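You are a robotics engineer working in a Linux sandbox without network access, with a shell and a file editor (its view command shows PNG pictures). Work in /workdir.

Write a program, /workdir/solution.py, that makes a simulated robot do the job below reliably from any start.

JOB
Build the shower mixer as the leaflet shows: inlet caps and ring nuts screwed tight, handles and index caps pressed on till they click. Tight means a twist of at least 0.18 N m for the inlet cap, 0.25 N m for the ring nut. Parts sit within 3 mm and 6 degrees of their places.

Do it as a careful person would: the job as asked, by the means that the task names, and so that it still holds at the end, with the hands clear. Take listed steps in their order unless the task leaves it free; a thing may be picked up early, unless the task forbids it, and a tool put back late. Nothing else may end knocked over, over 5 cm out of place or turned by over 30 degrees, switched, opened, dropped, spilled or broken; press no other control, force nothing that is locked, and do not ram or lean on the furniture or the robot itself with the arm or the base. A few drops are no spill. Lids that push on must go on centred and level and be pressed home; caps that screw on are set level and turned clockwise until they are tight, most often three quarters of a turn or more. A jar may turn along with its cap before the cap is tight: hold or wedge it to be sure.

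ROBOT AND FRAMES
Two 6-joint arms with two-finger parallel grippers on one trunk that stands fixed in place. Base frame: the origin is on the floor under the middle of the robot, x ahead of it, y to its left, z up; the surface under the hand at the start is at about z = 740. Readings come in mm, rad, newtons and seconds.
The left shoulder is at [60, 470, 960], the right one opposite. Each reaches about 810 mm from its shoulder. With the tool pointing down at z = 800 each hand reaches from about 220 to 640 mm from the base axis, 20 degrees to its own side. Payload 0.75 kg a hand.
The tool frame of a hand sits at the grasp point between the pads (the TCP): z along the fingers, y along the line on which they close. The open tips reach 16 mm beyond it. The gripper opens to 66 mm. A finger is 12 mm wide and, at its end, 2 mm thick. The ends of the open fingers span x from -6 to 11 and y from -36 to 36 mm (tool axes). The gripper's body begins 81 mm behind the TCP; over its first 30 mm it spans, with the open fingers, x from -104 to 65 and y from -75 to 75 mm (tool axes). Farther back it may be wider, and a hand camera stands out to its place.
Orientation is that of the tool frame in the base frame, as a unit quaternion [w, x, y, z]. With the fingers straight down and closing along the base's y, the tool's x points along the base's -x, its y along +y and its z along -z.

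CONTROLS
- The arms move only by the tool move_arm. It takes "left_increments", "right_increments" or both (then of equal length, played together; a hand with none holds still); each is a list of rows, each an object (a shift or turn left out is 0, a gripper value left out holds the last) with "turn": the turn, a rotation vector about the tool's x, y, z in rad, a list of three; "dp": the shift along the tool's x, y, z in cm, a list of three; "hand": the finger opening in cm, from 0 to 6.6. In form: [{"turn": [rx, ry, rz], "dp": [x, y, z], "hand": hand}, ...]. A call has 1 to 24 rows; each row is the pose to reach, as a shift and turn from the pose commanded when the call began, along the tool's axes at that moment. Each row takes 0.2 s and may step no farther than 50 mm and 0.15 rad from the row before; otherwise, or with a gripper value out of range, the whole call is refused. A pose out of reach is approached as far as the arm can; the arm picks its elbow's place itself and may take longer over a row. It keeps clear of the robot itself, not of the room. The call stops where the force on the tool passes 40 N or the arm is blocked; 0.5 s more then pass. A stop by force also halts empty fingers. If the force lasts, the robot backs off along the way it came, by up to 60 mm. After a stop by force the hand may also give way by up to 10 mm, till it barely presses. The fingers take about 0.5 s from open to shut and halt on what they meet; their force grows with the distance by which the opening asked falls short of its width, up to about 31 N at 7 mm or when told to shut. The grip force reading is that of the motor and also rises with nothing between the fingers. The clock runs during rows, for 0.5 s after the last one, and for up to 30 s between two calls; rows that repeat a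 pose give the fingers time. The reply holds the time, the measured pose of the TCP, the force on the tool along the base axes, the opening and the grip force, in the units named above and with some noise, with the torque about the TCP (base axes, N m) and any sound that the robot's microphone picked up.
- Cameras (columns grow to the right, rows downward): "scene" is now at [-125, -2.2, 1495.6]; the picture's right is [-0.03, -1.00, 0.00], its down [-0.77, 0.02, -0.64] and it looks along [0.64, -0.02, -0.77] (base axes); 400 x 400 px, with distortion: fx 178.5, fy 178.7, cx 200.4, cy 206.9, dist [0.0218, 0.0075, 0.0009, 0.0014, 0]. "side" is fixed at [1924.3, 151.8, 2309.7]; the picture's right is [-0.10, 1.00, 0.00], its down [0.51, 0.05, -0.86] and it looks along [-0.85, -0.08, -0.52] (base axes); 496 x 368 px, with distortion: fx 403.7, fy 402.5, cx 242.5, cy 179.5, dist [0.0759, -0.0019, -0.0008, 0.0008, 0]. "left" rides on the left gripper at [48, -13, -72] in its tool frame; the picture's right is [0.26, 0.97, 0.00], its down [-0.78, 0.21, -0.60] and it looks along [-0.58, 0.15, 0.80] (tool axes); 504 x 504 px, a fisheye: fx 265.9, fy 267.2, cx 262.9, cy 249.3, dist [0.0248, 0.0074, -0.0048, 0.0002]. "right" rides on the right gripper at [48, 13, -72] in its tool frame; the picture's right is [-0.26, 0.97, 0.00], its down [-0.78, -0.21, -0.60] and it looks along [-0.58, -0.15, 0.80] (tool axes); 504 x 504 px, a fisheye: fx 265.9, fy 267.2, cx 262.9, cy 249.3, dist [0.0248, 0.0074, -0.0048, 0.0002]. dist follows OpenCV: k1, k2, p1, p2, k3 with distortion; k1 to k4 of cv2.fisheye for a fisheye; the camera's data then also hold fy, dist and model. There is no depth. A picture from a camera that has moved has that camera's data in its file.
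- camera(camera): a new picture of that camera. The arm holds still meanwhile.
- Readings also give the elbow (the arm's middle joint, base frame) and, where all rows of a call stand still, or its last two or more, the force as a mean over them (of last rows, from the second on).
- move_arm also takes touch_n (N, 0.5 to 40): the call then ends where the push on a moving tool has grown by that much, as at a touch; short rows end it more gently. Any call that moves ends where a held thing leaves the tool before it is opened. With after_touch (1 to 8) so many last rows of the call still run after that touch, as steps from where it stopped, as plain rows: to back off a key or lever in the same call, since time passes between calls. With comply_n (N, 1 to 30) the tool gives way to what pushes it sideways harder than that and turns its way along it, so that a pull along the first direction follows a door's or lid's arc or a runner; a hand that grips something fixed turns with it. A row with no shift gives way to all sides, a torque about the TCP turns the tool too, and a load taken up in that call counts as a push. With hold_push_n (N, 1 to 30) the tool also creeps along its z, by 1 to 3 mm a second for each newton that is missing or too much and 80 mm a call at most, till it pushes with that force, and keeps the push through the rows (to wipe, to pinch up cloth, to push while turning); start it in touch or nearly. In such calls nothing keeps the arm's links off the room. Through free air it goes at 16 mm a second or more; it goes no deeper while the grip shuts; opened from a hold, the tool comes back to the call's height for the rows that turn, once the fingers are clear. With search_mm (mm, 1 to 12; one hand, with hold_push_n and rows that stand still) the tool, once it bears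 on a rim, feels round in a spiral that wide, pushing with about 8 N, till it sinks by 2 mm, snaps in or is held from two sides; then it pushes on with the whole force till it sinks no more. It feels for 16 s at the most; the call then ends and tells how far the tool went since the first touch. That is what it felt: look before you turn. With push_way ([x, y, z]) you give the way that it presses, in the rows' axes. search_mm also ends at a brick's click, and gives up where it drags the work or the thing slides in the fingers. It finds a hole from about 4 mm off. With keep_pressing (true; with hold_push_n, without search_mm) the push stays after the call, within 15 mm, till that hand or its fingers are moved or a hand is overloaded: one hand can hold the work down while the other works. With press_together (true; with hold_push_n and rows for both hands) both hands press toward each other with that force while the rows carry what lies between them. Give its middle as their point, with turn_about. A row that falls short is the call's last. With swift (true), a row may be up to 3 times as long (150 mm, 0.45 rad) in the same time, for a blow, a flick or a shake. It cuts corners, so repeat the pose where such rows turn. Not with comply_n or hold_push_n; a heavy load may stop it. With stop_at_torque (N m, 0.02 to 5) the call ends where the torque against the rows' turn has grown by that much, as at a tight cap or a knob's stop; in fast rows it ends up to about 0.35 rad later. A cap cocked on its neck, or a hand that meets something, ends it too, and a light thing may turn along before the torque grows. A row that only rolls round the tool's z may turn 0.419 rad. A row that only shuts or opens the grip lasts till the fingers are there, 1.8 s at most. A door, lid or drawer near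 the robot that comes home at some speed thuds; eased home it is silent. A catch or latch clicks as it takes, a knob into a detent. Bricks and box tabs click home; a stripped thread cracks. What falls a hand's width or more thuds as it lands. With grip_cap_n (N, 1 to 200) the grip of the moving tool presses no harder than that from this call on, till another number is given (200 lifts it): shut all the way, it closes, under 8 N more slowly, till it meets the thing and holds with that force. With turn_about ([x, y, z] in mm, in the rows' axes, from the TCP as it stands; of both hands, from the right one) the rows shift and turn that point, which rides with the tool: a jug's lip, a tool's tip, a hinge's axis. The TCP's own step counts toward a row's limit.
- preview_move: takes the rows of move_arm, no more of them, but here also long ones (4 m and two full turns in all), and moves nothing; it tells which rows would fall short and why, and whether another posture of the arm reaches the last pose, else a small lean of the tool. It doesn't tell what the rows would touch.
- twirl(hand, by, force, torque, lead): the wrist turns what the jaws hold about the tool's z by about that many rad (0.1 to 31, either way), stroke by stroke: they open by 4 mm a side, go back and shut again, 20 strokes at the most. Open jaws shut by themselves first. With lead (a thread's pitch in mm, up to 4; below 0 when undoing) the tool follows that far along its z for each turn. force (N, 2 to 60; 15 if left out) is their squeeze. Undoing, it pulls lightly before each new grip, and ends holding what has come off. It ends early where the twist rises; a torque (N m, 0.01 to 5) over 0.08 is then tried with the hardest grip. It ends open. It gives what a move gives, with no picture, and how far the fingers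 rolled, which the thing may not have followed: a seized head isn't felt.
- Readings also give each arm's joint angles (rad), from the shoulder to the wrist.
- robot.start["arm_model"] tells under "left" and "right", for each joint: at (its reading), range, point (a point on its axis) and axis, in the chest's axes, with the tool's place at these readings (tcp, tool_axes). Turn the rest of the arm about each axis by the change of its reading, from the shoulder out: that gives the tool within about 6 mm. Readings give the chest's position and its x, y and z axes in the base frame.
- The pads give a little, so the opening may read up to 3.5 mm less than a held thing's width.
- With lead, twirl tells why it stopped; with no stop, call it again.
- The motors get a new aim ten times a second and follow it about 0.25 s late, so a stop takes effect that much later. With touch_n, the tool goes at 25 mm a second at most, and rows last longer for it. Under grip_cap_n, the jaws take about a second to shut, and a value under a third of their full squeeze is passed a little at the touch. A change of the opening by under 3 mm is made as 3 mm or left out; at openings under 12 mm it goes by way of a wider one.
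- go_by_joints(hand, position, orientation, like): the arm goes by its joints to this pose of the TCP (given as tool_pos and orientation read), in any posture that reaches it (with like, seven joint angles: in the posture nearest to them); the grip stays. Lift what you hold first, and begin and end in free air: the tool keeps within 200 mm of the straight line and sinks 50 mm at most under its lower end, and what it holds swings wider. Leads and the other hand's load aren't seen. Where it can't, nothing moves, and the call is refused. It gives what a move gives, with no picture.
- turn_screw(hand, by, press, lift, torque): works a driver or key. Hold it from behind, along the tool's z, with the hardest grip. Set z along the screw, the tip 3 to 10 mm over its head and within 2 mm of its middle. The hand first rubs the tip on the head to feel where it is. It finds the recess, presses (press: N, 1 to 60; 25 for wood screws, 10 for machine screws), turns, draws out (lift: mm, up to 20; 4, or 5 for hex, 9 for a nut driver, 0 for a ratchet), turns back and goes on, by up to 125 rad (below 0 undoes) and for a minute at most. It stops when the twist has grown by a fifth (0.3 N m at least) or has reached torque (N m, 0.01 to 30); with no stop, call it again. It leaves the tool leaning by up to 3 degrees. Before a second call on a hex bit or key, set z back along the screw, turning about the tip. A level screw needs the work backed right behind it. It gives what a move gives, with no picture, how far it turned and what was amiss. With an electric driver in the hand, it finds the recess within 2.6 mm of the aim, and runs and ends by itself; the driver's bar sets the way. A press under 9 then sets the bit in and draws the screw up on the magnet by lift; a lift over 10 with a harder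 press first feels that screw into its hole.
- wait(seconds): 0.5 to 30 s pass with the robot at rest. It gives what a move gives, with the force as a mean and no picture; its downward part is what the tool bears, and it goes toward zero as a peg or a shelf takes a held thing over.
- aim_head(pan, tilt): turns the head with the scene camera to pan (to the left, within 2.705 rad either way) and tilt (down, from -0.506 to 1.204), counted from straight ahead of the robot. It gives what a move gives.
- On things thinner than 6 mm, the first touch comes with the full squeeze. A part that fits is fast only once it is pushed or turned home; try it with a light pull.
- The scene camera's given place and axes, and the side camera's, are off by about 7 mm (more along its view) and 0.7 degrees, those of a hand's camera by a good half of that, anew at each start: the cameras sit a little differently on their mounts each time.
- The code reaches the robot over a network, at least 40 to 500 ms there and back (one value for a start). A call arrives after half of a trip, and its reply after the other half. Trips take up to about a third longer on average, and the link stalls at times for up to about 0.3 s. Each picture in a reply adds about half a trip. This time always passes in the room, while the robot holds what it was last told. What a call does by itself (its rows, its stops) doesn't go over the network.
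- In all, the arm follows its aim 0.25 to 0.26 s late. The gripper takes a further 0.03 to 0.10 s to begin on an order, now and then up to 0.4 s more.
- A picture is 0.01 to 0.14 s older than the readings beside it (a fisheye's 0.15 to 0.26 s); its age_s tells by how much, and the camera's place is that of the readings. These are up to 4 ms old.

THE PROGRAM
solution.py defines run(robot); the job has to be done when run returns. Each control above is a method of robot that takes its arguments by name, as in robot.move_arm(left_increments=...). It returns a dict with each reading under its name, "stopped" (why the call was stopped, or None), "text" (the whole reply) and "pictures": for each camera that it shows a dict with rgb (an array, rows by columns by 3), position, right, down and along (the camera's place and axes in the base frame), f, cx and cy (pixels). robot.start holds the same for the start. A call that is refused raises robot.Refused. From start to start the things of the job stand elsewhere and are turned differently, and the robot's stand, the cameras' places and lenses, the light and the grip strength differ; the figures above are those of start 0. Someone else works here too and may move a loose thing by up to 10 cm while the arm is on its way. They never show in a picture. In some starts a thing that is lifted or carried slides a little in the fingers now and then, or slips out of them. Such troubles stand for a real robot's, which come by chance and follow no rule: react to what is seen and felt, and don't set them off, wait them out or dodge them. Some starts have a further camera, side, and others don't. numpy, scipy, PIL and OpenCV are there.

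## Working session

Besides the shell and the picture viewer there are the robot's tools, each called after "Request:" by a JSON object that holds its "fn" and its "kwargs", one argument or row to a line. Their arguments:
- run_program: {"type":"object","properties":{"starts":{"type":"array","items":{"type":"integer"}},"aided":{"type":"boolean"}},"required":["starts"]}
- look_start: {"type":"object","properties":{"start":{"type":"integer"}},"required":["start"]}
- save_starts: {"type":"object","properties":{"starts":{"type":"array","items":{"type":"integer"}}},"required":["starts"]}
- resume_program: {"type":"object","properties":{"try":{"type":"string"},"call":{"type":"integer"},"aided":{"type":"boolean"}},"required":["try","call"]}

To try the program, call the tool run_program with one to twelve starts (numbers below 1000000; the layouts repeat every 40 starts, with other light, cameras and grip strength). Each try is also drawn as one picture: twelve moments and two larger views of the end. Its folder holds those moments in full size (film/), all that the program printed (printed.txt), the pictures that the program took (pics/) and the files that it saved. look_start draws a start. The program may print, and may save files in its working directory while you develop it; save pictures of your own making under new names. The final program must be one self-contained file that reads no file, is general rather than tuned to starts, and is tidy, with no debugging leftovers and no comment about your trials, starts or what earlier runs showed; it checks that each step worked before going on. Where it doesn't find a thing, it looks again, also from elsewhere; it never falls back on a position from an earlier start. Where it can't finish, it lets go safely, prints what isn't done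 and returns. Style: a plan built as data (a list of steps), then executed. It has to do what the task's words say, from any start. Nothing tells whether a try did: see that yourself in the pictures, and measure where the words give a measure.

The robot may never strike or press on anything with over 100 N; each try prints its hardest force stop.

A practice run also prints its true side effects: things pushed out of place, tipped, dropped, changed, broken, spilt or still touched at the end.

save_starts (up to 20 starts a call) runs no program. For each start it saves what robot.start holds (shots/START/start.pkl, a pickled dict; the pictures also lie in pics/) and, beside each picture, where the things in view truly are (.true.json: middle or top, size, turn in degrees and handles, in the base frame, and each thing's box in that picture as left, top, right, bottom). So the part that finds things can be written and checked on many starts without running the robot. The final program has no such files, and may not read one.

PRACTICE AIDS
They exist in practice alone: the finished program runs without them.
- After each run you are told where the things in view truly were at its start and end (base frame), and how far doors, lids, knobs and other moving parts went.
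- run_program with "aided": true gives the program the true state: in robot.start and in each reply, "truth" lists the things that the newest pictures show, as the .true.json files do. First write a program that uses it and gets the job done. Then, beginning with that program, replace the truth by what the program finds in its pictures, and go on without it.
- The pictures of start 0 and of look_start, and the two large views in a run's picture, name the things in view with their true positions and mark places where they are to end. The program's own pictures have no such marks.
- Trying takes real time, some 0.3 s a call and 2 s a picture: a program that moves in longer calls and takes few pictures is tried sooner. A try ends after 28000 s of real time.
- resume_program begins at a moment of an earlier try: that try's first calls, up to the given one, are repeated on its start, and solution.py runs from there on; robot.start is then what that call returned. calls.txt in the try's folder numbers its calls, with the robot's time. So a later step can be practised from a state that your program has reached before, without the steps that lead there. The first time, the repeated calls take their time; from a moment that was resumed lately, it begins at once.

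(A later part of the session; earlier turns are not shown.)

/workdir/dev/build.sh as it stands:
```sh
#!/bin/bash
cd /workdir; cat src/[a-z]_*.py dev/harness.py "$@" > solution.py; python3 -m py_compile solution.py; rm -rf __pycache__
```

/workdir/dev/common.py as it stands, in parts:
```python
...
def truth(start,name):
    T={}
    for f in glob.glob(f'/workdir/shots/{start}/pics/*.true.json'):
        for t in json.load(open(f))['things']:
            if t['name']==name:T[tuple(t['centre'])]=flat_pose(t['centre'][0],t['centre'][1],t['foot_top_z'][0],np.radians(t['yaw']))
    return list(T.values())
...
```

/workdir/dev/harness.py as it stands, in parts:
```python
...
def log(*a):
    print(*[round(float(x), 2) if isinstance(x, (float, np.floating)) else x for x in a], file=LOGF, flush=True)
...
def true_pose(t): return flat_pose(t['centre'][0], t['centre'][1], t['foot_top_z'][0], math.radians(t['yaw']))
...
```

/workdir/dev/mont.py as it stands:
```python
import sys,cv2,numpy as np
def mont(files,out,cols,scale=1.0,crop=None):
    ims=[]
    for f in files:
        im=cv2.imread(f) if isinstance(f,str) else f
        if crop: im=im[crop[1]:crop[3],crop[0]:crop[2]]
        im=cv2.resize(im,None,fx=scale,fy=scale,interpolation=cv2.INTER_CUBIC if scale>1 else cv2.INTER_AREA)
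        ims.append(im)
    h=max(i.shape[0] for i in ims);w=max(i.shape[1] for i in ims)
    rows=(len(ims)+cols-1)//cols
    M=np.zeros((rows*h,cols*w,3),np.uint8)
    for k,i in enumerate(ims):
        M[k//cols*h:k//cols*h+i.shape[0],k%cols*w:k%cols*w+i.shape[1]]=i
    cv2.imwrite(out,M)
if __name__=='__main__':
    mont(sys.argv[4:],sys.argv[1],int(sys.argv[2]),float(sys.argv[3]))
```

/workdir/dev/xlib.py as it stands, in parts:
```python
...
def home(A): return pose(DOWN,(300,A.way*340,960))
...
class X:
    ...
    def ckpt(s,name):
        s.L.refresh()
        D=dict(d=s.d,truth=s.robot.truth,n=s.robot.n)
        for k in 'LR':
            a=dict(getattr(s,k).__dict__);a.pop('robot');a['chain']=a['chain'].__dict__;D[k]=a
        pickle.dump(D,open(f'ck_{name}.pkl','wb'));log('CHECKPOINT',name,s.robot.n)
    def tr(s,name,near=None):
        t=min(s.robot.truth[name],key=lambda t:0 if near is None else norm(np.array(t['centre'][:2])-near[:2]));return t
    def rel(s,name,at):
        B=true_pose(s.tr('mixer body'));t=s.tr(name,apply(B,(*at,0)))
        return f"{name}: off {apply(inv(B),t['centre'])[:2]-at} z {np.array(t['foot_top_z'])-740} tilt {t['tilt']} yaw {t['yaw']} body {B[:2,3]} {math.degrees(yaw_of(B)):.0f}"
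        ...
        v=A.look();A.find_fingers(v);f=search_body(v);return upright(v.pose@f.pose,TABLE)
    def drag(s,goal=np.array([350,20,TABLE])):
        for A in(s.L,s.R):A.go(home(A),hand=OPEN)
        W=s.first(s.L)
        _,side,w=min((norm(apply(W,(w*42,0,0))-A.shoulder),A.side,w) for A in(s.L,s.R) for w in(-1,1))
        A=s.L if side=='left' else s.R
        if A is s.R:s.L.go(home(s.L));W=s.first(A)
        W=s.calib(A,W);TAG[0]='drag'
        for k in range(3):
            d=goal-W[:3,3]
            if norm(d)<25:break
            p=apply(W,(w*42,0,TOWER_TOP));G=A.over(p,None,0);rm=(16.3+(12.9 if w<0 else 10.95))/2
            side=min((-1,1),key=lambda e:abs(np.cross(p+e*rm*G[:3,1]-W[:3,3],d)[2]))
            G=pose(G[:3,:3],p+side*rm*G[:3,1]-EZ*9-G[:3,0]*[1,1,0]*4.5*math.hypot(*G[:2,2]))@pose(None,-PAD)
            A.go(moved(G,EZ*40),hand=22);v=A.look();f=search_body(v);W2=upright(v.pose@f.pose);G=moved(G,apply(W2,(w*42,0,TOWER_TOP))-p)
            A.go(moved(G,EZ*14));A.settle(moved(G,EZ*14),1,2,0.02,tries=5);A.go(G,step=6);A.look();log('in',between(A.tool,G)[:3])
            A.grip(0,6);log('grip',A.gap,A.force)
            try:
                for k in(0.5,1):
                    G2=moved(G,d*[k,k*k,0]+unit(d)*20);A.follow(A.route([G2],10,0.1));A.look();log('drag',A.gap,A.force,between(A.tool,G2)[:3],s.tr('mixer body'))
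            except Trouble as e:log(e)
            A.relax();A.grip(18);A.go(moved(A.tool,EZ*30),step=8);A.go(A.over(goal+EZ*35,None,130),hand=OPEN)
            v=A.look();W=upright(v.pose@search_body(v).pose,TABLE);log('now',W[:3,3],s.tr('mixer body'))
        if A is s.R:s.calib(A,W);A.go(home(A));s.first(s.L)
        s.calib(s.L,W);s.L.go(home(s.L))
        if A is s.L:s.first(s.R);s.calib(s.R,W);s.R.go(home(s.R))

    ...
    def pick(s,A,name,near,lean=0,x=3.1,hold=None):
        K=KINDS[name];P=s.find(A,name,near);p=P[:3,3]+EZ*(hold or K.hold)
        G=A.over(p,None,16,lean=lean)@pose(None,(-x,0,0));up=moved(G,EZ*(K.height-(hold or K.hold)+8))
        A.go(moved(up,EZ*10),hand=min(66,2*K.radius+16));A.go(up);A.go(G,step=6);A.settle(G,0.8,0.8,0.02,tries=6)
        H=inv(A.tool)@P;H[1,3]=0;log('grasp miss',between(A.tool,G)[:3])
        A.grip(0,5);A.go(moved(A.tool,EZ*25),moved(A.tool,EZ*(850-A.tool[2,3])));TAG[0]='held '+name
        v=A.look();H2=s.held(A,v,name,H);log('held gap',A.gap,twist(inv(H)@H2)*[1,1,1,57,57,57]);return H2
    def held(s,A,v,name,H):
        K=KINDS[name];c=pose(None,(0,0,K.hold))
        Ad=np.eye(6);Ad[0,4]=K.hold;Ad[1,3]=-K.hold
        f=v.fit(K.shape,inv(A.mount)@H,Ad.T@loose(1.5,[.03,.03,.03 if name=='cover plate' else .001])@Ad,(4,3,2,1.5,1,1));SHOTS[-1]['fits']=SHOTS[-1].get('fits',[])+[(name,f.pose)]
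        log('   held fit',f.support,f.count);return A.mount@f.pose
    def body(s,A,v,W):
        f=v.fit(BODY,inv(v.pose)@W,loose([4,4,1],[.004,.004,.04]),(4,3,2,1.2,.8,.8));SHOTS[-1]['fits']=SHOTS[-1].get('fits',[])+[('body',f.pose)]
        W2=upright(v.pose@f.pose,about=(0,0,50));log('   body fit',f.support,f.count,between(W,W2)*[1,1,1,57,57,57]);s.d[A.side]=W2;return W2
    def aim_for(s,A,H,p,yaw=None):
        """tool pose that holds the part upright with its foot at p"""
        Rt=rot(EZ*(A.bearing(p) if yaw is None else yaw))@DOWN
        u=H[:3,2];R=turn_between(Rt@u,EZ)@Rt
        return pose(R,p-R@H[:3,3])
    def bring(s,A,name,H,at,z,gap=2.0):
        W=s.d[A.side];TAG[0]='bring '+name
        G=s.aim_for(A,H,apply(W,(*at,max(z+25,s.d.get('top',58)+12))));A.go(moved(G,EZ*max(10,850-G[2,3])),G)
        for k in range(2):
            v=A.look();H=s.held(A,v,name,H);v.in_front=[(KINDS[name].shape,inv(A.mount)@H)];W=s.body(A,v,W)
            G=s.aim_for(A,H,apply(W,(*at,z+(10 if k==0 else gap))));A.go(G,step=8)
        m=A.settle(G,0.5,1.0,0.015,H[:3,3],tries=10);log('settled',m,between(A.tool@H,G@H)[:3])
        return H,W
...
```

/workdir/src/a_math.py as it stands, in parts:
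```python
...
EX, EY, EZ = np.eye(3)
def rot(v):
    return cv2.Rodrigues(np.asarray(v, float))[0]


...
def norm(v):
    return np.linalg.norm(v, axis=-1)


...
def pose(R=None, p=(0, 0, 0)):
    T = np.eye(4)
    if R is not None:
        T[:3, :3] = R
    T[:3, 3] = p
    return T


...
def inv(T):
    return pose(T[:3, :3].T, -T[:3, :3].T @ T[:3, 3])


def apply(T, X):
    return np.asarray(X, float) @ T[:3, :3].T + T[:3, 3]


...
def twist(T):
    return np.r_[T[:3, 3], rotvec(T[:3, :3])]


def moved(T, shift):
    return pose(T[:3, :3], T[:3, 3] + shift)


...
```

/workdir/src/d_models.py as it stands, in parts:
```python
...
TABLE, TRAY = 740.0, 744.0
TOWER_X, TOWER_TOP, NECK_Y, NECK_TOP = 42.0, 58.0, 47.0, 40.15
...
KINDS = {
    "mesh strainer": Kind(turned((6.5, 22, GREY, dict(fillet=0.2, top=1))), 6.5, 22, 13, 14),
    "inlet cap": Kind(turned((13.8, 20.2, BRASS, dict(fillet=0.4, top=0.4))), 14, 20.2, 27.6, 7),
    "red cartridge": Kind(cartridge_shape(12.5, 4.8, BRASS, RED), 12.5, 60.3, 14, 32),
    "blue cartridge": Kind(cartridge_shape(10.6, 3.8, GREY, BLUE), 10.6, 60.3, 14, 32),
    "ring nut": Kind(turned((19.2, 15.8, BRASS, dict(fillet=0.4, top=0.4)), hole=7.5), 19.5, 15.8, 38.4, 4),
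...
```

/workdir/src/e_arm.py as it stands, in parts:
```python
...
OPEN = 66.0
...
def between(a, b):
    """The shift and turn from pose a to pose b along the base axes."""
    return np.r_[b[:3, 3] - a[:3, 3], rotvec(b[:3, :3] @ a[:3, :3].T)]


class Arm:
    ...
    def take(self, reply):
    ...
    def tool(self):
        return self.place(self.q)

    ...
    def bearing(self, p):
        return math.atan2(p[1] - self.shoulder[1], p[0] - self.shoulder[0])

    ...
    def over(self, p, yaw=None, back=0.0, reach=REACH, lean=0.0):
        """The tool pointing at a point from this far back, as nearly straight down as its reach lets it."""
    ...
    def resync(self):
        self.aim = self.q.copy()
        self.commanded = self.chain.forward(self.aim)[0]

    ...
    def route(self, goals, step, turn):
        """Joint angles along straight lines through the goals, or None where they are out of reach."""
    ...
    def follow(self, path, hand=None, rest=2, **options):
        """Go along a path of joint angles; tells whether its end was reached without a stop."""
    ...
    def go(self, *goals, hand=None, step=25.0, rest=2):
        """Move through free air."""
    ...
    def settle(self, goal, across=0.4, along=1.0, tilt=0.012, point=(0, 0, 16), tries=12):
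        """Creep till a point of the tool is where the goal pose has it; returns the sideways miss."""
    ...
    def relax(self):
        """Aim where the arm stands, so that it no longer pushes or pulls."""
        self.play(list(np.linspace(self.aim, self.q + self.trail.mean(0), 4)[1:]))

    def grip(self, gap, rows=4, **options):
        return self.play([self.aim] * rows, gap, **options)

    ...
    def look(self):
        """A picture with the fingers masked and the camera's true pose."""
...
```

```bash
cd /workdir/dev && cat > k3.py <<'E'
from common import *
D=pickle.load(open('../runs/009_start16/id.pkl','rb'));a=np.array([d[0] for d in D]);q=np.array([d[1] for d in D])
for k in list(range(20,75))+list(range(145,165)):print(k,((q[k]-q[k-1])*1e3).round(1),((q[k]-a[k])*1e3).round(1))
E
python3 k3.py
```

```text
20 [ 1.8 -0.1  0.6  0.2 -1.9  1.9] [-0.7 -5.5  0.9 -7.8 -0.1 -0.1]
21 [0.1 0.2 0.1 6.8 0.1 0.1] [-1.6 -6.3  2.  -2.  -1.  -1. ]
22 [ 1.6  0.2 -1.  -0.9  6.6  2. ] [-1.1 -7.1  2.  -3.9  4.6 -0. ]
23 [ 0.1  0.1 -0.5  0.  -0.2  0. ] [-2.  -8.1  2.5 -4.9  3.4 -1. ]
24 [ 2.2  0.7 -2.6 -0.1  1.3  2.1] [-0.8 -8.4  0.9 -6.   3.6  0.1]
25 [ 1.5  1.  -1.2 -0.   0.2  1.2] [-0.3 -8.4  0.7 -7.1  2.8  0.2]
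26 [ 0.3 -0.1 -0.5  7.1  1.5 -1.3] [-1.  -9.4  1.2 -1.   3.4 -2.1]
27 [ 0.4  1.1 -1.4 -1.7  3.   0.3] [-1.6 -9.3  0.7 -3.7  5.4 -2.8]
28 [ 0.4  0.1 -0.2  0.  -0.2  0.8] [ -2.2 -10.2   1.5  -4.7   4.2  -3. ]
29 [ 1.3  3.5 -1.4 -0.2  0.7  0.4] [-1.9 -7.7  1.2 -5.9  3.9 -3.5]
30 [ 0.5  0.  -0.4 -0.1 -0.2  1.5] [-2.4 -8.7  1.7 -7.   2.8 -3. ]
31 [0.3 0.6 0.  6.8 0.  2.2] [-3.1 -9.   2.8 -1.2  1.8 -1.9]
32 [ 2.   3.4 -3.  -2.5  5.5  1.4] [-2.1 -6.6  0.7 -4.6  6.3 -1.4]
33 [ 1.4  0.  -0.4 -0.9 -0.2  1.2] [-1.7 -7.6  1.3 -6.5  5.1 -1.2]
34 [ 1.6  0.4 -1.  -0.1  0.7  1.9] [-1.1 -8.2  1.3 -7.7  4.8 -0.3]
35 [ 1.5  0.5 -0.3 -0.2 -0.4  1.8] [-0.6 -8.7  2.1 -8.8  3.4  0.5]
36 [ 0.3  3.8 -6.1  7.1  5.1  0.2] [-1.3 -5.9 -3.1 -2.7  7.5 -0.3]
37 [-0.   0.4 -0.7 -0.   0.1 -0. ] [-2.4 -6.5 -2.8 -3.8  6.7 -1.3]
38 [ 0.7  0.7 -1.3  0.1  0.4  0.2] [-2.6 -6.9 -3.  -4.7  6.  -2. ]
39 [ 0.7  1.3 -0.8 -0.1 -0.7 -0.7] [-3.  -6.5 -2.8 -5.8  4.3 -3.7]
40 [ 1.2  0.2 -0.4  0.  -0.3  0.4] [-2.8 -7.4 -2.2 -6.8  3.  -4.3]
41 [-0.1  3.5 -2.9  1.   3.8  2.8] [-3.9 -4.8 -4.1 -6.8  5.8 -2.5]
42 [ 3.4  5.  -6.5  0.9  7.5  4.3] [-1.5 -0.9 -9.6 -6.9 12.3  0.8]
43 [ 0.2 -0.  -0.4  0.1 -0.1  0.1] [-2.3 -1.9 -8.9 -7.8 11.1 -0.1]
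44 [ 2.3 -0.6  0.3 -0.4 -1.5  2.1] [-1.  -3.4 -7.6 -9.2  8.6  1. ]
45 [-0.3  1.4 -1.3  7.   1.1 -0.3] [-2.3 -3.1 -7.9 -3.2  8.7 -0.2]
46 [ 0.2  0.4 -1.2  0.1  0.5  0.1] [-3.1 -3.6 -8.  -4.2  8.3 -1.2]
47 [ 1.1  1.9 -0.4 -0.3 -0.6 -0.2] [-3.  -2.7 -7.5 -5.5  6.6 -2.4]
48 [ 0.5  0.8 -1.1  0.2  0.4  0.2] [-3.5 -2.9 -7.6 -6.3  6.  -3.2]
49 [ 2.2  0.2 -0.5 -0.  -0.3  0.8] [-2.3 -3.7 -7.  -7.3  4.7 -3.4]
50 [ 2.4 -0.2  0.7 -0.1  0.4  2.1] [-0.9 -4.9 -5.3 -8.4  4.  -2.3]
51 [ 0.9  2.7 -3.2  2.6  8.5  6.8] [-1.  -3.2 -7.5 -6.7 11.5  3.5]
52 [ 1.3  0.1 -0.1  0.  -0.1  0.4] [-0.8 -4.1 -6.6 -7.7 10.4  2.9]
53 [ 0.5  0.1 -0.3  0.2 -0.2  0.2] [-1.2 -5.  -5.9 -8.5  9.2  2.1]
54 [ 0.   2.8 -1.6  6.3  0.4 -0.1] [-2.2 -3.2 -6.5 -3.2  8.6  1. ]
55 [-0.2  2.5 -0.6 -0.3 -0.7 -0. ] [-3.4 -1.7 -6.1 -4.5  6.8 -0. ]
56 [ 3.3  0.7 -1.6 -0.3  0.9 -0.3] [-1.  -2.  -6.7 -5.8  6.8 -1.3]
57 [ 1.2 -0.1 -0.2  0.5 -0.3 -0.3] [-0.9 -3.  -5.9 -6.3  5.5 -2.6]
58 [ 0.5  0.5 -0.6  0.2  0.7  0.1] [-1.4 -3.5 -5.6 -7.2  5.2 -3.5]
59 [ 2.1  0.2 -0.5  0.1 -0.4  2. ] [-0.3 -4.2 -5.1 -8.1  3.8 -2.4]
60 [ 0.1  0.3  0.1  0.1 -0.1  0. ] [-0.1 -3.9 -5.  -8.   3.7 -2.4]
61 [ 0.1  0.1  0.1  0.1 -0.   0. ] [ 0.  -3.8 -4.8 -8.   3.7 -2.4]
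62 [ 0.1 -0.1  0.9  0.1 -0.8  0. ] [ 0.2 -4.  -3.9 -7.9  2.8 -2.3]
63 [ 0.1  0.8 -0.6  0.   0.   0. ] [ 0.2 -3.2 -4.5 -7.9  2.8 -2.3]
64 [ 0.   0.2 -0.   0.3  0.3 -0. ] [ 0.3 -3.  -4.5 -7.5  3.1 -2.3]
65 [ 0.1  0.3  0.1  0.1 -0.1  0. ] [ 0.4 -2.7 -4.4 -7.5  3.  -2.3]
66 [ 0.   0.2  0.  -0.  -0.1 -0. ] [ 0.4 -2.5 -4.4 -7.5  2.9 -2.3]
67 [-0.3  0.1  0.1  1.2 -0.  -0.2] [ 0.2 -2.4 -4.2 -6.3  2.9 -2.5]
68 [-0.1 -0.4  0.5 -0.  -0.3 -0. ] [ 0.1 -2.8 -3.7 -6.3  2.6 -2.5]
69 [ 0.   0.2  0.  -0.  -0.1 -0. ] [ 0.1 -2.6 -3.7 -6.3  2.5 -2.5]
70 [ 0.1  0.1  0.1  0.1 -0.   0. ] [ 1.2 -1.5 -4.6 -5.3  3.4 -1.5]
71 [ 0.   0.2  0.  -0.  -0.1 -0. ] [ 2.2 -0.3 -5.6 -4.3  4.3 -0.5]
72 [-1.1  0.1  0.2 -0.2  0.   0.2] [ 2.1  0.8 -6.4 -3.4  5.3  0.7]
73 [-0.4  0.   1.  -0.2 -0.9 -0.1] [ 2.6  1.8 -6.5 -2.6  5.4  1.6]
74 [-2.   0.4 -0.7  0.6  1.9  0.2] [ 1.6  3.2 -8.2 -1.   8.4  2.7]
145 [ 2.2 -0.4 -3.3  5.2 11.9  7.1] [-1.5 14.1  1.9 -5.   3.1  0.8]
146 [ 2.5 -0.3 -0.4  1.4 -1.9 -0.2] [-2.1 10.8  4.5 -6.6 -1.9 -2.4]
147 [ 3.3  0.3 -4.7  3.7  7.5  2. ] [-1.7  8.1  2.7 -5.9  2.7 -3.4]
148 [ 2.4 -0.4 -1.6  4.7  2.   7.3] [-2.3  4.6  4.1 -4.2  1.6  0.9]
149 [ 4.4  0.6 -1.1 -0.2  0.5  4.8] [-0.9  2.2  6.  -7.4 -0.9  2.7]
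150 [ 1.  -0.3 -0.5  6.2 -0.3 -0.4] [-3.  -1.1  8.5 -4.2 -4.2 -0.7]
151 [ 4.6  0.8 -1.8  0.4  5.   2.8] [-1.4 -3.3  9.7 -6.8 -2.2 -0.8]
152 [ 4.  -0.2 -2.1 -0.1  0.1  3.4] [-0.4 -6.6 10.7 -9.9 -5.1 -0.5]
153 [ 0.7  0.3 -7.   6.9  8.5 -0.5] [-2.6 -9.2  6.7 -6.   0.4 -4. ]
154 [ 0.9  2.9 -0.9  7.2 -0.2  4.9] [-4.7 -9.3  8.8 -1.8 -2.7 -2.1]
155 [ 4.   0.6 -0.4 -0.3 -0.3  4. ] [ -3.7 -11.8  11.4  -5.1  -6.   -1.1]
156 [  4.   10.1 -11.2   1.3  10.4   2.6] [-2.7 -4.7  3.2 -6.8  1.4 -1.4]
157 [ 4.   1.6 -1.6  0.1  0.3  4. ] [-1.7 -6.1  4.6 -9.8 -1.3 -0.4]
158 [ 1.3  3.9 -2.1  6.3  1.1 -0.3] [-3.4 -5.2  5.5 -6.4 -3.2 -3.7]
159 [ 2.4  3.  -1.6  6.1  0.6  0.1] [-4.1 -5.2  6.9 -3.3 -5.5 -6.6]
160 [ 4.5  2.  -2.5  1.6 -0.2  2.3] [-2.6 -6.2  7.4 -4.7 -8.7 -7.3]
161 [  4.1   6.5 -10.8   2.1  12.3  10.3] [-1.5 -2.7 -0.4 -5.6  0.5  0. ]
162 [ 3.3  0.2 -0.5  0.  -0.4  3.8] [-1.2 -5.4  2.2 -8.6 -2.8  0.8]
163 [ 1.7  0.  -1.2  6.2  0.7 -0.1] [-2.5 -8.4  4.  -5.4 -5.1 -2.3]
164 [ 3.1  4.5 -1.6  2.1  6.4  0.6] [-2.3 -6.9  5.4 -6.3 -1.7 -4.7]
```

```bash
cd /workdir && cat > dev/x5.py <<'E'
RESUME='/workdir/runs/012_start3/ck_dragged.pkl'
rng=np.random.default_rng(1)
def tool_for(x,A,H,p,u=EX,th=0.0):
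    G=x.aim_for(A,H,p);R=rot(np.cross(EZ,u)*th)
    return pose(R@G[:3,:3],p+R@(G[:3,3]-p))
def trial(x,A,H,p,r,mode,off):
    b=A.bearing(p);o=np.array([math.cos(b),math.sin(b),0]);t=np.cross(EZ,o)
    def st():
        P=A.tool@H;d=P[:3,3]-p;return np.array([d@o,d@t,d[2]])
    c=p+off[0]*o+off[1]*t
    if mode=='straight':
        G=tool_for(x,A,H,c+EZ*3);A.go(moved(G,EZ*6));A.go(G,step=3);A.settle(G,0.7,1.5,0.02,H[:3,3],tries=4);s0=st()
        A.follow(A.route([tool_for(x,A,H,c-EZ*6)],1.5,0.1));s1=s2=st()
    else:
        u=o*mode[0];th=mode[1];e=mode[2]
        G=tool_for(x,A,H,c-u*e+EZ*(r*th+2),u,th);A.go(moved(G,EZ*6));A.go(G,step=3);A.settle(G,0.9,1.5,0.02,H[:3,3],tries=3);s0=st()
        A.follow(A.route([tool_for(x,A,H,c-u*e-EZ*1.5,u,th),tool_for(x,A,H,c+u*e-EZ*4,u,th)],1.0,0.1));s1=st()
        A.follow(A.route([tool_for(x,A,H,c+u*1-EZ*7,u,0)],1.5,0.02));s2=st()
    log(mode,np.array(off),s0,s1,s2,A.force,'IN' if s2[2]<-3 else '--')
    A.follow(A.route([tool_for(x,A,H,p+EZ*10)],4,0.05))
def main(robot):
    x=X(robot);A=x.L
    n='mesh strainer';at=(0,47);H=x.pick(A,n,np.array((465,300)));H,W=x.bring(A,n,H,at,NECK_TOP,5);x.ckpt('held')
    for mode in('straight',(-1,0.14,2.5),(1,0.14,2.5),(-1,0.22,2.5)):
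        for off in((0,0),(0,0),(0,1),(0,-1),(1.2,0),(-1.2,0),(0,2),(0,-2)):
            trial(x,A,H,apply(W,(*at,NECK_TOP)),6.5,mode,off)
        v=A.look();H2=x.held(A,v,n,H);log('slip',twist(inv(H)@H2)*[1,1,1,57,57,57]);H=H2;v.in_front=[(KINDS[n].shape,inv(A.mount)@H)];W=x.body(A,v,W)
E
dev/build.sh dev/xlib.py dev/x5.py
```

```text
(no output)
```

Request:
{"fn": "resume_program", "kwargs": {
  "try": "012_start3",
  "call": 60,
  "aided": true
}}

```text
start 3: the program ran to its end; ended at 297 s after 123 calls; force stops 0; side effects: sv strainer1 is still touched; picture: runs/013_start3/film.png
truly, at the start (base frame, mm): mixer body middle [565.0, -39.0, 769.0], turned 154.0 degrees; mesh strainer middle [465.0, 365.0, 755.0], turned -90.0 degrees; red cartridge middle [539.0, 284.0, 774.0], turned 75.0 degrees; chrome sleeve middle [536.0, -230.0, 762.0], turned -94.0 degrees; mesh strainer middle [465.0, 310.0, 755.0], turned -90.0 degrees; blue cartridge middle [511.0, 240.0, 774.0], turned 160.0 degrees; chrome sleeve middle [526.0, -393.0, 762.0], turned -94.0 degrees; cover plate middle [614.0, -317.0, 749.0], turned -94.0 degrees; inlet cap middle [465.0, 255.0, 754.0], turned -90.0 degrees; ring nut middle [625.0, 325.0, 752.0], turned -90.0 degrees; red handle middle [457.0, -267.0, 759.0], turned -94.0 degrees; red index cap middle [432.0, -207.0, 749.0], turned -94.0 degrees; inlet cap middle [465.0, 193.0, 754.0], turned -90.0 degrees; ring nut middle [625.0, 235.0, 752.0], turned -90.0 degrees; blue handle middle [452.0, -347.0, 759.0], turned -94.0 degrees; blue index cap middle [420.0, -403.0, 749.0], turned -94.0 degrees
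truly, at the end (base frame, mm): mixer body middle [362.0, 11.0, 769.0], turned 157.0 degrees; red cartridge middle [539.0, 284.0, 774.0], turned 74.0 degrees; chrome sleeve middle [536.0, -230.0, 762.0], turned -94.0 degrees; mesh strainer middle [343.0, -34.0, 801.0], turned -130.0 degrees; blue cartridge middle [511.0, 240.0, 774.0], turned 160.0 degrees; chrome sleeve middle [526.0, -393.0, 762.0], turned -94.0 degrees; cover plate middle [614.0, -317.0, 749.0], turned -94.0 degrees; inlet cap middle [465.0, 255.0, 754.0], turned -90.0 degrees; ring nut middle [625.0, 325.0, 752.0], turned -90.0 degrees; red handle middle [457.0, -267.0, 759.0], turned -94.0 degrees; red index cap middle [432.0, -207.0, 749.0], turned -94.0 degrees; inlet cap middle [465.0, 193.0, 754.0], turned -90.0 degrees; ring nut middle [625.0, 235.0, 752.0], turned -90.0 degrees; blue handle middle [452.0, -347.0, 759.0], turned -94.0 degrees; blue index cap middle [420.0, -403.0, 749.0], turned -94.0 degrees; trim tray middle [526.0, -311.0, 746.0], turned -94.0 degrees
", line 1080, in trial
    G=tool_for(x,A,H,c-u*e+EZ*(r*th+2),u,th);A.go(moved(G,EZ*6));A.go(G,step=3);A.settle(G,0.9,1.5,0.02,H[:3,3],tries=3);s0=st()
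                                             ~~~~^^^^^^^^^^^^^^^
  File "solution.py", line 708, in go
    raise Trouble(f"the {self.side} arm cannot reach {goals[-1][:3, 3].round()}")
<run_path>.Trouble: the left arm cannot reach [345. -41. 818.]
```

```bash
cd /workdir; cat runs/013_start3/log.txt
```

```text
find mesh strainer 0.95 0.81 [469.38 304.85 744.39]
grasp miss [ 0.49 -0.05  0.05]
   held fit 0.88 26
held gap 11.5 [-0.34  0.25  0.36 -0.02  0.56 -0.  ]
   held fit 0.89 26
   body fit 0.57 746 [-0.51  0.05 -0.27  0.    0.   -0.17]
   held fit 0.73 26
   body fit 0.62 648 [ 0.01  0.16 -0.1   0.    0.    0.13]
settled 0.25 [ 0.24 -0.03  0.88]
CHECKPOINT held 80
straight [0 0] [ 0.52 -0.42  2.67] [ 0.89  0.74 -7.87] [ 0.89  0.74 -7.87] [-2.5  3.7  2.9] IN
straight [0 0] [ 2.75 -0.22  5.2 ] [ 2.71  1.23 -0.37] [ 2.71  1.23 -0.37] [-5.9  9.9  8.2] --
straight [0 1] [1.7  1.08 4.34] [ 0.54  0.71 -7.17] [ 0.54  0.71 -7.17] [ 1.4 -4.8  4. ] IN
straight [ 0 -1] [ 0.39 -0.4   5.13] [ 1.18  0.44 -2.77] [ 1.18  0.44 -2.77] [-0.1 -1.2 10.9] --
straight [1.2 0. ] [3.15 1.55 3.42] [ 4.08  1.91 -0.66] [ 4.08  1.91 -0.66] [  6.1 -10.6  12.8] --
straight [-1.2  0. ] [-0.36  0.95  4.64] [ 0.18  0.3  -7.05] [ 0.18  0.3  -7.05] [-9.4 16.   2.5] IN
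straight [0 2] [0.58 2.35 3.75] [ 1.78  1.29 -1.65] [ 1.78  1.29 -1.65] [ 0.9 -4.2  9.6] --
straight [ 0 -2] [ 0.33 -2.03  3.15] [ 0.84 -0.11 -6.77] [ 0.84 -0.11 -6.77] [ 2.9 -2.9  3.5] IN
   held fit 0.67 26
slip [ 0.15  0.33 -0.02  0.38 -0.13 -0.  ]
   body fit 0.59 597 [ 0.06 -0.13  0.24  0.    0.    0.04]
(-1, 0.14, 2.5) [0 0] [ 2.36 -0.18  2.62] [ 0.65  0.32 -3.92] [ 1.46  0.4  -2.94] [-11.7  21.8   5.4] --
(-1, 0.14, 2.5) [0 0] [2.25 0.42 2.23] [ 0.28  1.01 -1.64] [ 0.31  0.32 -6.22] [-11.8  20.3   0.9] IN
(-1, 0.14, 2.5) [0 1] [2.41 1.2  3.73] [-0.07  1.51 -0.76] [ 0.77  0.68 -7.72] [-12.3  20.2   0.9] IN
(-1, 0.14, 2.5) [ 0 -1] [ 2.62 -0.71  3.3 ] [ 0.27  0.13 -2.  ] [ 0.42  0.09 -7.11] [-11.3  20.4   0. ] IN
(-1, 0.14, 2.5) [1.2 0. ] [4.37 0.14 1.93] [ 0.23 -0.05 -1.86] [ 0.92  0.29 -7.85] [-11.9  21.3   0.2] IN
(-1, 0.14, 2.5) [-1.2  0. ] [1.66 0.76 3.03] [-0.94  0.31 -0.56] [ 0.36  0.37 -5.39] [-11.1  18.5   1.4] IN
(-1, 0.14, 2.5) [0 2] [1.93 1.38 1.71] [-0.39  1.15 -0.59] [ 0.2   0.71 -6.59] [-11.8  21.2   1.6] IN
(-1, 0.14, 2.5) [ 0 -2] [ 2.67 -2.46  3.88] [-0.05 -1.51 -0.53] [ 1.74 -0.3  -2.39] [-11.7  21.2   4.8] --
   held fit 0.69 26
slip [ 0.12  0.12 -0.08  0.51 -0.29 -0.  ]
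   body fit 0.62 640 [ 0.15 -0.17  0.06  0.    0.   -0.04]
Traceback (most recent call last):
  File "solution.py", line 957, in run
    try: main(Rec(robot))
         ~~~~^^^^^^^^^^^^
  File "solution.py", line 1090, in main
    trial(x,A,H,apply(W,(*at,NECK_TOP)),6.5,mode,off)
    ~~~~~^^^^^^^^^^^^^^^^^^^^^^^^^^^^^^^^^^^^^^^^^^^^
  File "solution.py", line 1080, in trial
    G=tool_for(x,A,H,c-u*e+EZ*(r*th+2),u,th);A.go(moved(G,EZ*6));A.go(G,step=3);A.settle(G,0.9,1.5,0.02,H[:3,3],tries=3);s0=st()
                                             ~~~~^^^^^^^^^^^^^^^
  File "solution.py", line 708, in go
    raise Trouble(f"the {self.side} arm cannot reach {goals[-1][:3, 3].round()}")
<run_path>.Trouble: the left arm cannot reach [345. -41. 818.]
```

```bash
cd /workdir && cat >> dev/xlib.py <<'E'

    def tool_for(s,A,H,p,u=EX,th=0.0,yaw=None):
        G=s.aim_for(A,H,p,yaw);R=rot(np.cross(EZ,u)*th)
        return pose(R@G[:3,:3],p+R@(G[:3,3]-p))
    def approach(s,A,name,H,at,z):
        W=s.d[A.side];TAG[0]='bring '+name
        G=s.aim_for(A,H,apply(W,(*at,max(z+12,s.d.get('top',58)+8))));A.go(moved(G,EZ*max(10,850-G[2,3])),G)
        for k in range(2):
            v=A.look();H=s.held(A,v,name,H);v.in_front=[(KINDS[name].shape,inv(A.mount)@H)];W=s.body(A,v,W)
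            if k==0:A.go(s.aim_for(A,H,apply(W,(*at,z+8))),step=8)
        return H,W
    def mate(s,A,H,p,r,peg,th,e=2.5,deep=7,off=(0,0),o=None,yaw=None):
        if o is None:b=A.bearing(p);o=np.array([math.cos(b),math.sin(b),0])
        t=np.cross(EZ,o)
        def st():
            d=(A.tool@H)[:3,3]-p;return np.array([d@o,d@t,d[2]])
        c=p+off[0]*o+off[1]*t;u=-o;f=u if peg else -u
        T=lambda a,z,th:s.tool_for(A,H,c+f*a+EZ*z,u,th,yaw)
        G=T(-e,r*th+2.5,th);A.go(moved(G,EZ*4));A.go(G,step=3);A.settle(G,0.9,1.5,0.02,H[:3,3],tries=4);s0=st()
        A.follow(A.route([T(-e,-2.5,th),T(e,-6,th)],1.3,0.1));s1=st()
        A.follow(A.route([T(1,-deep,0)],1.5,0.025));s2=st()
        log('   mate',s0,s1,s2,A.force);return s2
    def lower(s,A,H,p,z,yaw=None):
        A.follow(A.route([s.tool_for(A,H,p+EZ*z,yaw=yaw)],3,0.05));d=(A.tool@H)[:3,3]-p;log('   lower',z,d,A.force);return d
    def let_go(s,A,gap,up=30):
        A.relax();A.grip(gap);A.go(moved(A.tool,EZ*up),step=8)
    def twirl(s,A,**o):
        r=s.robot.twirl(hand=A.side,**o);A.take(r);A.resync();log('   twirl',A.gap,A.force,A.tool[:3,3],r['stopped'])
    def survey(s,A):
        TAG[0]='over'
        for p in((500,A.way*250),(560,A.way*380)):
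            A.go(A.over(np.array([*p,TABLE]),None,170,540),hand=OPEN);A.look()
E
sed -i 's/goal=np.array(\[350,20,TABLE\])/goal=np.array([320,30,TABLE])/; s/if norm(d)<25:break/if norm(d)<22:break/' dev/xlib.py
cat > dev/x6.py <<'E'
def trays(x):
    return np.array(x.tr('cartridge tray')['centre'])
def peg(x,A,n,near,at,z,r,th,deep):
    H=x.pick(A,n,near);H,W=x.approach(A,n,H,at,z);p=apply(W,(*at,z))
    for k in range(4):
        d=x.mate(A,H,p,r,True,th)
        if d[2]<-3.5:break
        A.follow(A.route([x.tool_for(A,H,p+EZ*8)],4,0.05))
    x.lower(A,H,p,-deep-3);TAG[0]='seated';A.look();log(x.rel(n,at))
    x.let_go(A,24,40);A.look();log('DONE',x.rel(n,at))
def screw(x,A,n,near,at,z,r,th,torque):
    H=x.pick(A,n,near);H,W=x.approach(A,n,H,at,z);p=apply(W,(*at,z))
    d=x.mate(A,H,p,r,False,th);TAG[0]='seated';A.look();log(x.rel(n,at))
    x.lower(A,H,p,-10);A.look();log(x.rel(n,at))
    x.ckpt(n[-3:]+str(sum(at)))
    A.relax();A.grip(KINDS[n].width+12);A.look();log('open',x.rel(n,at))
    zf=(A.tool@H)[2,3]
    G=A.over(np.array([*p[:2],zf+KINDS[n].hold+1]),None,16,600);A.go(G,step=4);A.settle(G,0.7,1.0,0.015,tries=6);log('regrip',between(A.tool,G)[:3])
    for k in range(2):
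        x.twirl(A,by=12,force=15,torque=torque,lead=1.5);A.look();log(x.rel(n,at))
    A.go(moved(A.tool,EZ*40),step=8);A.look();log('DONE',x.rel(n,at))
def main(robot):
    x=X(robot);x.drag();x.survey(x.R);x.R.go(home(x.R));A=x.L;x.survey(A);x.ckpt('dragged')
    def nearest(n):
        B=true_pose(x.tr('mixer body'))[:3,3]
        return np.array(max(robot.truth[n],key=lambda t:norm(t['centre']-B))['centre'])
    for at in((0,47),(0,-47)):peg(x,A,'mesh strainer',nearest('mesh strainer'),at,NECK_TOP,6.5,0.14,12)
    x.ckpt('strainers')
    for at in((0,47),(0,-47)):screw(x,A,'inlet cap',nearest('inlet cap'),at,NECK_TOP,10.3,0.12,0.3)
    x.ckpt('caps')
    for n,at,r in(('red cartridge',(-42,0),12.5),('blue cartridge',(42,0),10.6)):peg(x,A,n,nearest(n),at,TOWER_TOP,r,0.11,28)
    x.ckpt('cartridges');x.d['top']=92
    for at in((-42,0),(42,0)):screw(x,A,'ring nut',nearest('ring nut'),at,TOWER_TOP,16.5,0.05,0.4)
    x.ckpt('nuts')
E
dev/build.sh dev/xlib.py dev/x6.py
```

```text
(no output)
```

Request:
{"fn": "run_program", "kwargs": {
  "starts": [3,8,16],
  "aided": true
}}

```text
start 3: the program ran to its end; ended at 298 s after 169 calls; force stops 0; side effects: sv inlet0 is still touched; picture: runs/014_start3/film.png
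truly, at the start (base frame, mm): mixer body middle [565.0, -39.0, 769.0], turned 154.0 degrees; mesh strainer middle [465.0, 365.0, 755.0], turned -90.0 degrees; red cartridge middle [539.0, 284.0, 774.0], turned 75.0 degrees; chrome sleeve middle [536.0, -230.0, 762.0], turned -94.0 degrees; mesh strainer middle [465.0, 310.0, 755.0], turned -90.0 degrees; blue cartridge middle [511.0, 240.0, 774.0], turned 160.0 degrees; chrome sleeve middle [526.0, -393.0, 762.0], turned -94.0 degrees; cover plate middle [614.0, -317.0, 749.0], turned -94.0 degrees; inlet cap middle [465.0, 255.0, 754.0], turned -90.0 degrees; ring nut middle [625.0, 325.0, 752.0], turned -90.0 degrees; red handle middle [457.0, -267.0, 759.0], turned -94.0 degrees; red index cap middle [432.0, -207.0, 749.0], turned -94.0 degrees; inlet cap middle [465.0, 193.0, 754.0], turned -90.0 degrees; ring nut middle [625.0, 235.0, 752.0], turned -90.0 degrees; blue handle middle [452.0, -347.0, 759.0], turned -94.0 degrees; blue index cap middle [420.0, -403.0, 749.0], turned -94.0 degrees
truly, at the end (base frame, mm): mixer body middle [322.0, 36.0, 771.0], turned 153.0 degrees; red cartridge middle [539.0, 284.0, 774.0], turned 75.0 degrees; chrome sleeve middle [536.0, -230.0, 762.0], turned -94.0 degrees; mesh strainer middle [344.0, 77.0, 779.0], turned -127.0 degrees; blue cartridge middle [511.0, 240.0, 774.0], turned 160.0 degrees; chrome sleeve middle [526.0, -393.0, 762.0], turned -94.0 degrees; cover plate middle [614.0, -317.0, 749.0], turned -94.0 degrees; inlet cap middle [301.0, -6.0, 791.0], turned 32.0 degrees; ring nut middle [625.0, 325.0, 752.0], turned -90.0 degrees; red handle middle [457.0, -267.0, 759.0], turned -94.0 degrees; red index cap middle [432.0, -207.0, 749.0], turned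 -94.0 degrees; inlet cap middle [465.0, 193.0, 754.0], turned -90.0 degrees; ring nut middle [625.0, 235.0, 752.0], turned -90.0 degrees; blue handle middle [452.0, -347.0, 759.0], turned -94.0 degrees; blue index cap middle [420.0, -403.0, 749.0], turned -94.0 degrees; trim tray middle [526.0, -311.0, 746.0], turned -94.0 degrees
olution.py", line 1028, in find
    A.go(moved(A.tool,EZ*max(0,860-A.tool[2,3])),moved(G,EZ*20),G,hand=OPEN);TAG[0]='find '+name;v=A.look()
    ~~~~^^^^^^^^^^^^^^^^^^^^^^^^^^^^^^^^^^^^^^^^^^^^^^^^^^^^^^^^^^^^^^^^^^^^
  File "solution.py", line 708, in go
    raise Trouble(f"the {self.side} arm cannot reach {goals[-1][:3, 3].round()}")
<run_path>.Trouble: the left arm cannot reach [457. 195. 835.]

start 8: the program ran to its end; ended at 300 s after 166 calls; force stops 0; side effects: sv inlet0 is still touched; picture: runs/014_start8/film.png
truly, at the start (base frame, mm): mixer body middle [553.0, -66.0, 769.0], turned 138.0 degrees; red cartridge middle [496.0, 285.0, 774.0], turned -133.0 degrees; chrome sleeve middle [547.0, -273.0, 762.0], turned -93.0 degrees; blue cartridge middle [556.0, 248.0, 774.0], turned -2.0 degrees; chrome sleeve middle [537.0, -437.0, 762.0], turned -93.0 degrees; cover plate middle [625.0, -360.0, 749.0], turned -93.0 degrees; inlet cap middle [460.0, 219.0, 754.0], turned -89.0 degrees; ring nut middle [619.0, 292.0, 752.0], turned -89.0 degrees; red handle middle [468.0, -311.0, 759.0], turned -93.0 degrees; red index cap middle [443.0, -251.0, 749.0], turned -93.0 degrees; inlet cap middle [461.0, 157.0, 754.0], turned -89.0 degrees; ring nut middle [621.0, 202.0, 752.0], turned -89.0 degrees; blue handle middle [463.0, -391.0, 759.0], turned -93.0 degrees; blue index cap middle [432.0, -447.0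, 749.0], turned -93.0 degrees; trim tray middle [537.0, -355.0, 746.0], turned -93.0 degrees; cartridge tray middle [545.0, 245.0, 746.0], turned -89.0 degrees
truly, at the end (base frame, mm): mixer body middle [330.0, 26.0, 769.0], turned 141.0 degrees; red cartridge middle [496.0, 285.0, 774.0], turned -133.0 degrees; chrome sleeve middle [547.0, -273.0, 762.0], turned -93.0 degrees; mesh strainer middle [360.0, 63.0, 779.0], turned -114.0 degrees; blue cartridge middle [556.0, 248.0, 774.0], turned -2.0 degrees; chrome sleeve middle [537.0, -437.0, 762.0], turned -93.0 degrees; cover plate middle [625.0, -360.0, 749.0], turned -93.0 degrees; inlet cap middle [300.0, -11.0, 787.0], turned 87.0 degrees; ring nut middle [619.0, 292.0, 752.0], turned -89.0 degrees; red handle middle [468.0, -311.0, 759.0], turned -93.0 degrees; red index cap middle [443.0, -251.0, 749.0], turned -93.0 degrees; inlet cap middle [462.0, 157.0, 754.0], turned -89.0 degrees; ring nut middle [621.0, 202.0, 752.0], turned -89.0 degrees; blue handle middle [463.0, -391.0, 759.0], turned -93.0 degrees; blue index cap middle [432.0, -447.0, 749.0], turned -93.0 degrees; trim tray middle [537.0, -355.0, 746.0], turned -93.0 degrees
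~~~^^^^^^^^^^^^^^^^^^^^^^^^^^^^^^^^^^^^^^^^^^^^^^^^^^^^^^^^^^^^^^^^
  File "solution.py", line 1117, in screw
    A.go(moved(A.tool,EZ*40),step=8);A.look();log('DONE',x.rel(n,at))
    ~~~~^^^^^^^^^^^^^^^^^^^^^^^^^^^^
  File "solution.py", line 708, in go
    raise Trouble(f"the {self.side} arm cannot reach {goals[-1][:3, 3].round()}")
<run_path>.Trouble: the left arm cannot reach [296. -15. 835.]

start 16: the program ran to its end; ended at 426 s after 196 calls; force stops 0; side effects: sv body is still touched; picture: runs/014_start16/film.png
truly, at the start (base frame, mm): mixer body middle [607.0, 110.0, 769.0], turned -32.0 degrees; mesh strainer middle [514.0, 468.0, 755.0], turned -94.0 degrees; red cartridge middle [620.0, 398.0, 774.0], turned 149.0 degrees; chrome sleeve middle [599.0, -136.0, 762.0], turned -97.0 degrees; mesh strainer middle [510.0, 413.0, 755.0], turned -94.0 degrees; blue cartridge middle [574.0, 385.0, 774.0], turned -9.0 degrees; chrome sleeve middle [578.0, -298.0, 762.0], turned -97.0 degrees; cover plate middle [671.0, -228.0, 749.0], turned -97.0 degrees; inlet cap middle [506.0, 358.0, 754.0], turned -94.0 degrees; ring nut middle [670.0, 417.0, 752.0], turned -94.0 degrees; red handle middle [517.0, -168.0, 759.0], turned -97.0 degrees; red index cap middle [497.0, -106.0, 749.0], turned -97.0 degrees; inlet cap middle [502.0, 296.0, 754.0], turned -94.0 degrees; ring nut middle [664.0, 327.0, 752.0], turned -94.0 degrees; blue handle middle [507.0, -247.0, 759.0], turned -97.0 degrees; blue index cap middle [472.0, -301.0, 749.0], turned -97.0 degrees
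truly, at the end (base frame, mm): mixer body middle [337.0, 37.0, 769.0], turned 4.0 degrees; red cartridge middle [620.0, 398.0, 774.0], turned 149.0 degrees; chrome sleeve middle [599.0, -136.0, 762.0], turned -97.0 degrees; mesh strainer middle [340.0, -10.0, 779.0], turned -142.0 degrees; blue cartridge middle [574.0, 385.0, 774.0], turned -9.0 degrees; chrome sleeve middle [578.0, -298.0, 762.0], turned -97.0 degrees; cover plate middle [671.0, -228.0, 749.0], turned -97.0 degrees; inlet cap middle [334.0, 84.0, 786.0], turned -108.0 degrees; ring nut middle [670.0, 417.0, 752.0], turned -94.0 degrees; red handle middle [517.0, -168.0, 759.0], turned -97.0 degrees; red index cap middle [497.0, -106.0, 749.0], turned -97.0 degrees; inlet cap middle [502.0, 296.0, 754.0], turned -94.0 degrees; ring nut middle [664.0, 327.0, 752.0], turned -94.0 degrees; blue handle middle [507.0, -247.0, 759.0], turned -97.0 degrees; blue index cap middle [472.0, -301.0, 749.0], turned -97.0 degrees; trim tray middle [583.0, -216.0, 746.0], turned -97.0 degrees
~~~^^^^^^^^^^^^^^^^^^^^^^^^^^^^^^^^^^^^^^^^^^^^^^^^^^^^^^^^^^^^^^^^
  File "solution.py", line 1117, in screw
    A.go(moved(A.tool,EZ*40),step=8);A.look();log('DONE',x.rel(n,at))
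    ~~~~^^^^^^^^^^^^^^^^^^^^^^^^^^^^
  File "solution.py", line 708, in go
    raise Trouble(f"the {self.side} arm cannot reach {goals[-1][:3, 3].round()}")
<run_path>.Trouble: the left arm cannot reach [325.  79. 830.]
```

```bash
cd /workdir; sed -n '/CHECKPOINT dragged/,$p' runs/014_start3/log.txt | grep -v 'held fit\|body fit' | cut -c1-330
```

```text
CHECKPOINT dragged 68
find mesh strainer 0.95 0.85 [469.94 360.09 744.2 ]
grasp miss [-0.38 -0.45 -0.99]
held gap 11.8 [-0.38  0.4   0.39 -0.09  0.72  0.  ]
   mate [2.58 0.46 4.35] [ 0.08  0.52 -3.58] [ 0.3   1.01 -6.35] [-9.1 16.5  1.4]
   lower -15 [  0.72  -0.09 -12.07] [-8.3 13.9  5.7]
mesh strainer: off [ 0.46 -0.76] z [28. 51.] tilt 3 yaw -139.0 body [326.  25.] 159
DONE mesh strainer: off [0.1  0.17] z [28. 50.] tilt 0 yaw -139.0 body [326.  25.] 159
find mesh strainer 0.92 0.83 [469.45 304.9  744.33]
grasp miss [ 0.53  0.02 -0.09]
held gap 11.8 [-0.3   0.52  0.35 -0.15  0.57 -0.  ]
   mate [ 2.96 -0.21  2.32] [ 0.4   0.25 -2.69] [ 0.04  0.05 -5.56] [-7.8 11.7  1.8]
   lower -15 [  0.92  -0.85 -11.8 ] [-7.  10.4  7.9]
mesh strainer: off [-0.46  0.76] z [28. 50.] tilt 1 yaw -123.0 body [326.  25.] 159
DONE mesh strainer: off [-0.1  -0.17] z [28. 50.] tilt 0 yaw -122.0 body [326.  25.] 159
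CHECKPOINT strainers 130
find inlet cap 0.8 0.81 [469.66 249.19 743.88]
grasp miss [-1.25  2.5  -1.08]
held gap 26.9 [-0.75 -0.4   0.75  0.27 -0.4   0.  ]
   mate [-2.65 -0.28  3.7 ] [-2.2   0.67 -2.15] [-3.01  0.69 -2.46] [-14.4  27.1   7.8]
inlet cap: off [0.21 0.54] z [37. 58.] tilt 0 yaw -121.0 body [325.  27.] 158
   lower -10 [-0.64  2.53 -3.27] [-9.3 13.4 14.8]
inlet cap: off [0.21 0.54] z [37. 58.] tilt 0 yaw -121.0 body [325.  27.] 158
CHECKPOINT cap47 157
open inlet cap: off [0.21 0.54] z [37. 58.] tilt 0 yaw -121.0 body [325.  27.] 158
regrip [-0.02 -0.66 -0.45]
   call 164 twirl {'hand': 'left', 'by': 12, 'force': 15, 'torque': 0.3, 'lead': 1.5} | fingers rolled: 2.67 / strokes: 5 / stopped: the arm has no room for the strokes
   twirl 27.1 [ 2.3 -0.8  0.1] [306.66 -20.02 793.38] the arm has no room for the strokes
inlet cap: off [0.21 0.54] z [37. 58.] tilt 0 yaw 88.0 body [325.  27.] 158
   call 166 twirl {'hand': 'left', 'by': 12, 'force': 15, 'torque': 0.3, 'lead': 1.5} | fingers rolled: 0.925 / strokes: 3 / stopped: the arm has no room for the strokes
   twirl 27.4 [ 2.7 -6.2  1.5] [304.91 -18.61 794.02] the arm has no room for the strokes
inlet cap: off [-0.23 -0.39] z [36. 57.] tilt 0 yaw 34.0 body [325.  27.] 157
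DONE inlet cap: off [-0.36 -0.04] z [40. 62.] tilt 2 yaw 32.0 body [322.  36.] 153
Traceback (most recent call last):
  File "solution.py", line 957, in run
    try: main(Rec(robot))
         ~~~~^^^^^^^^^^^^
  File "solution.py", line 1125, in main
    for at in((0,47),(0,-47)):screw(x,A,'inlet cap',nearest('inlet cap'),at,NECK_TOP,10.3,0.12,0.3)
                              ~~~~~^^^^^^^^^^^^^^^^^^^^^^^^^^^^^^^^^^^^^^^^^^^^^^^^^^^^^^^^^^^^^^^^
  File "solution.py", line 1108, in screw
    H=x.pick(A,n,near);H,W=x.approach(A,n,H,at,z);p=apply(W,(*at,z))
  File "solution.py", line 1033, in pick
    K=KINDS[name];P=s.find(A,name,near);p=P[:3,3]+EZ*(hold or K.hold)
                    ~~~~~~^^^^^^^^^^^^^
  File "solution.py", line 1028, in find
    A.go(moved(A.tool,EZ*max(0,860-A.tool[2,3])),moved(G,EZ*20),G,hand=OPEN);TAG[0]='find '+name;v=A.look()
    ~~~~^^^^^^^^^^^^^^^^^^^^^^^^^^^^^^^^^^^^^^^^^^^^^^^^^^^^^^^^^^^^^^^^^^^^
  File "solution.py", line 708, in go
    raise Trouble(f"the {self.side} arm cannot reach {goals[-1][:3, 3].round()}")
<run_path>.Trouble: the left arm cannot reach [457. 195. 835.]
```

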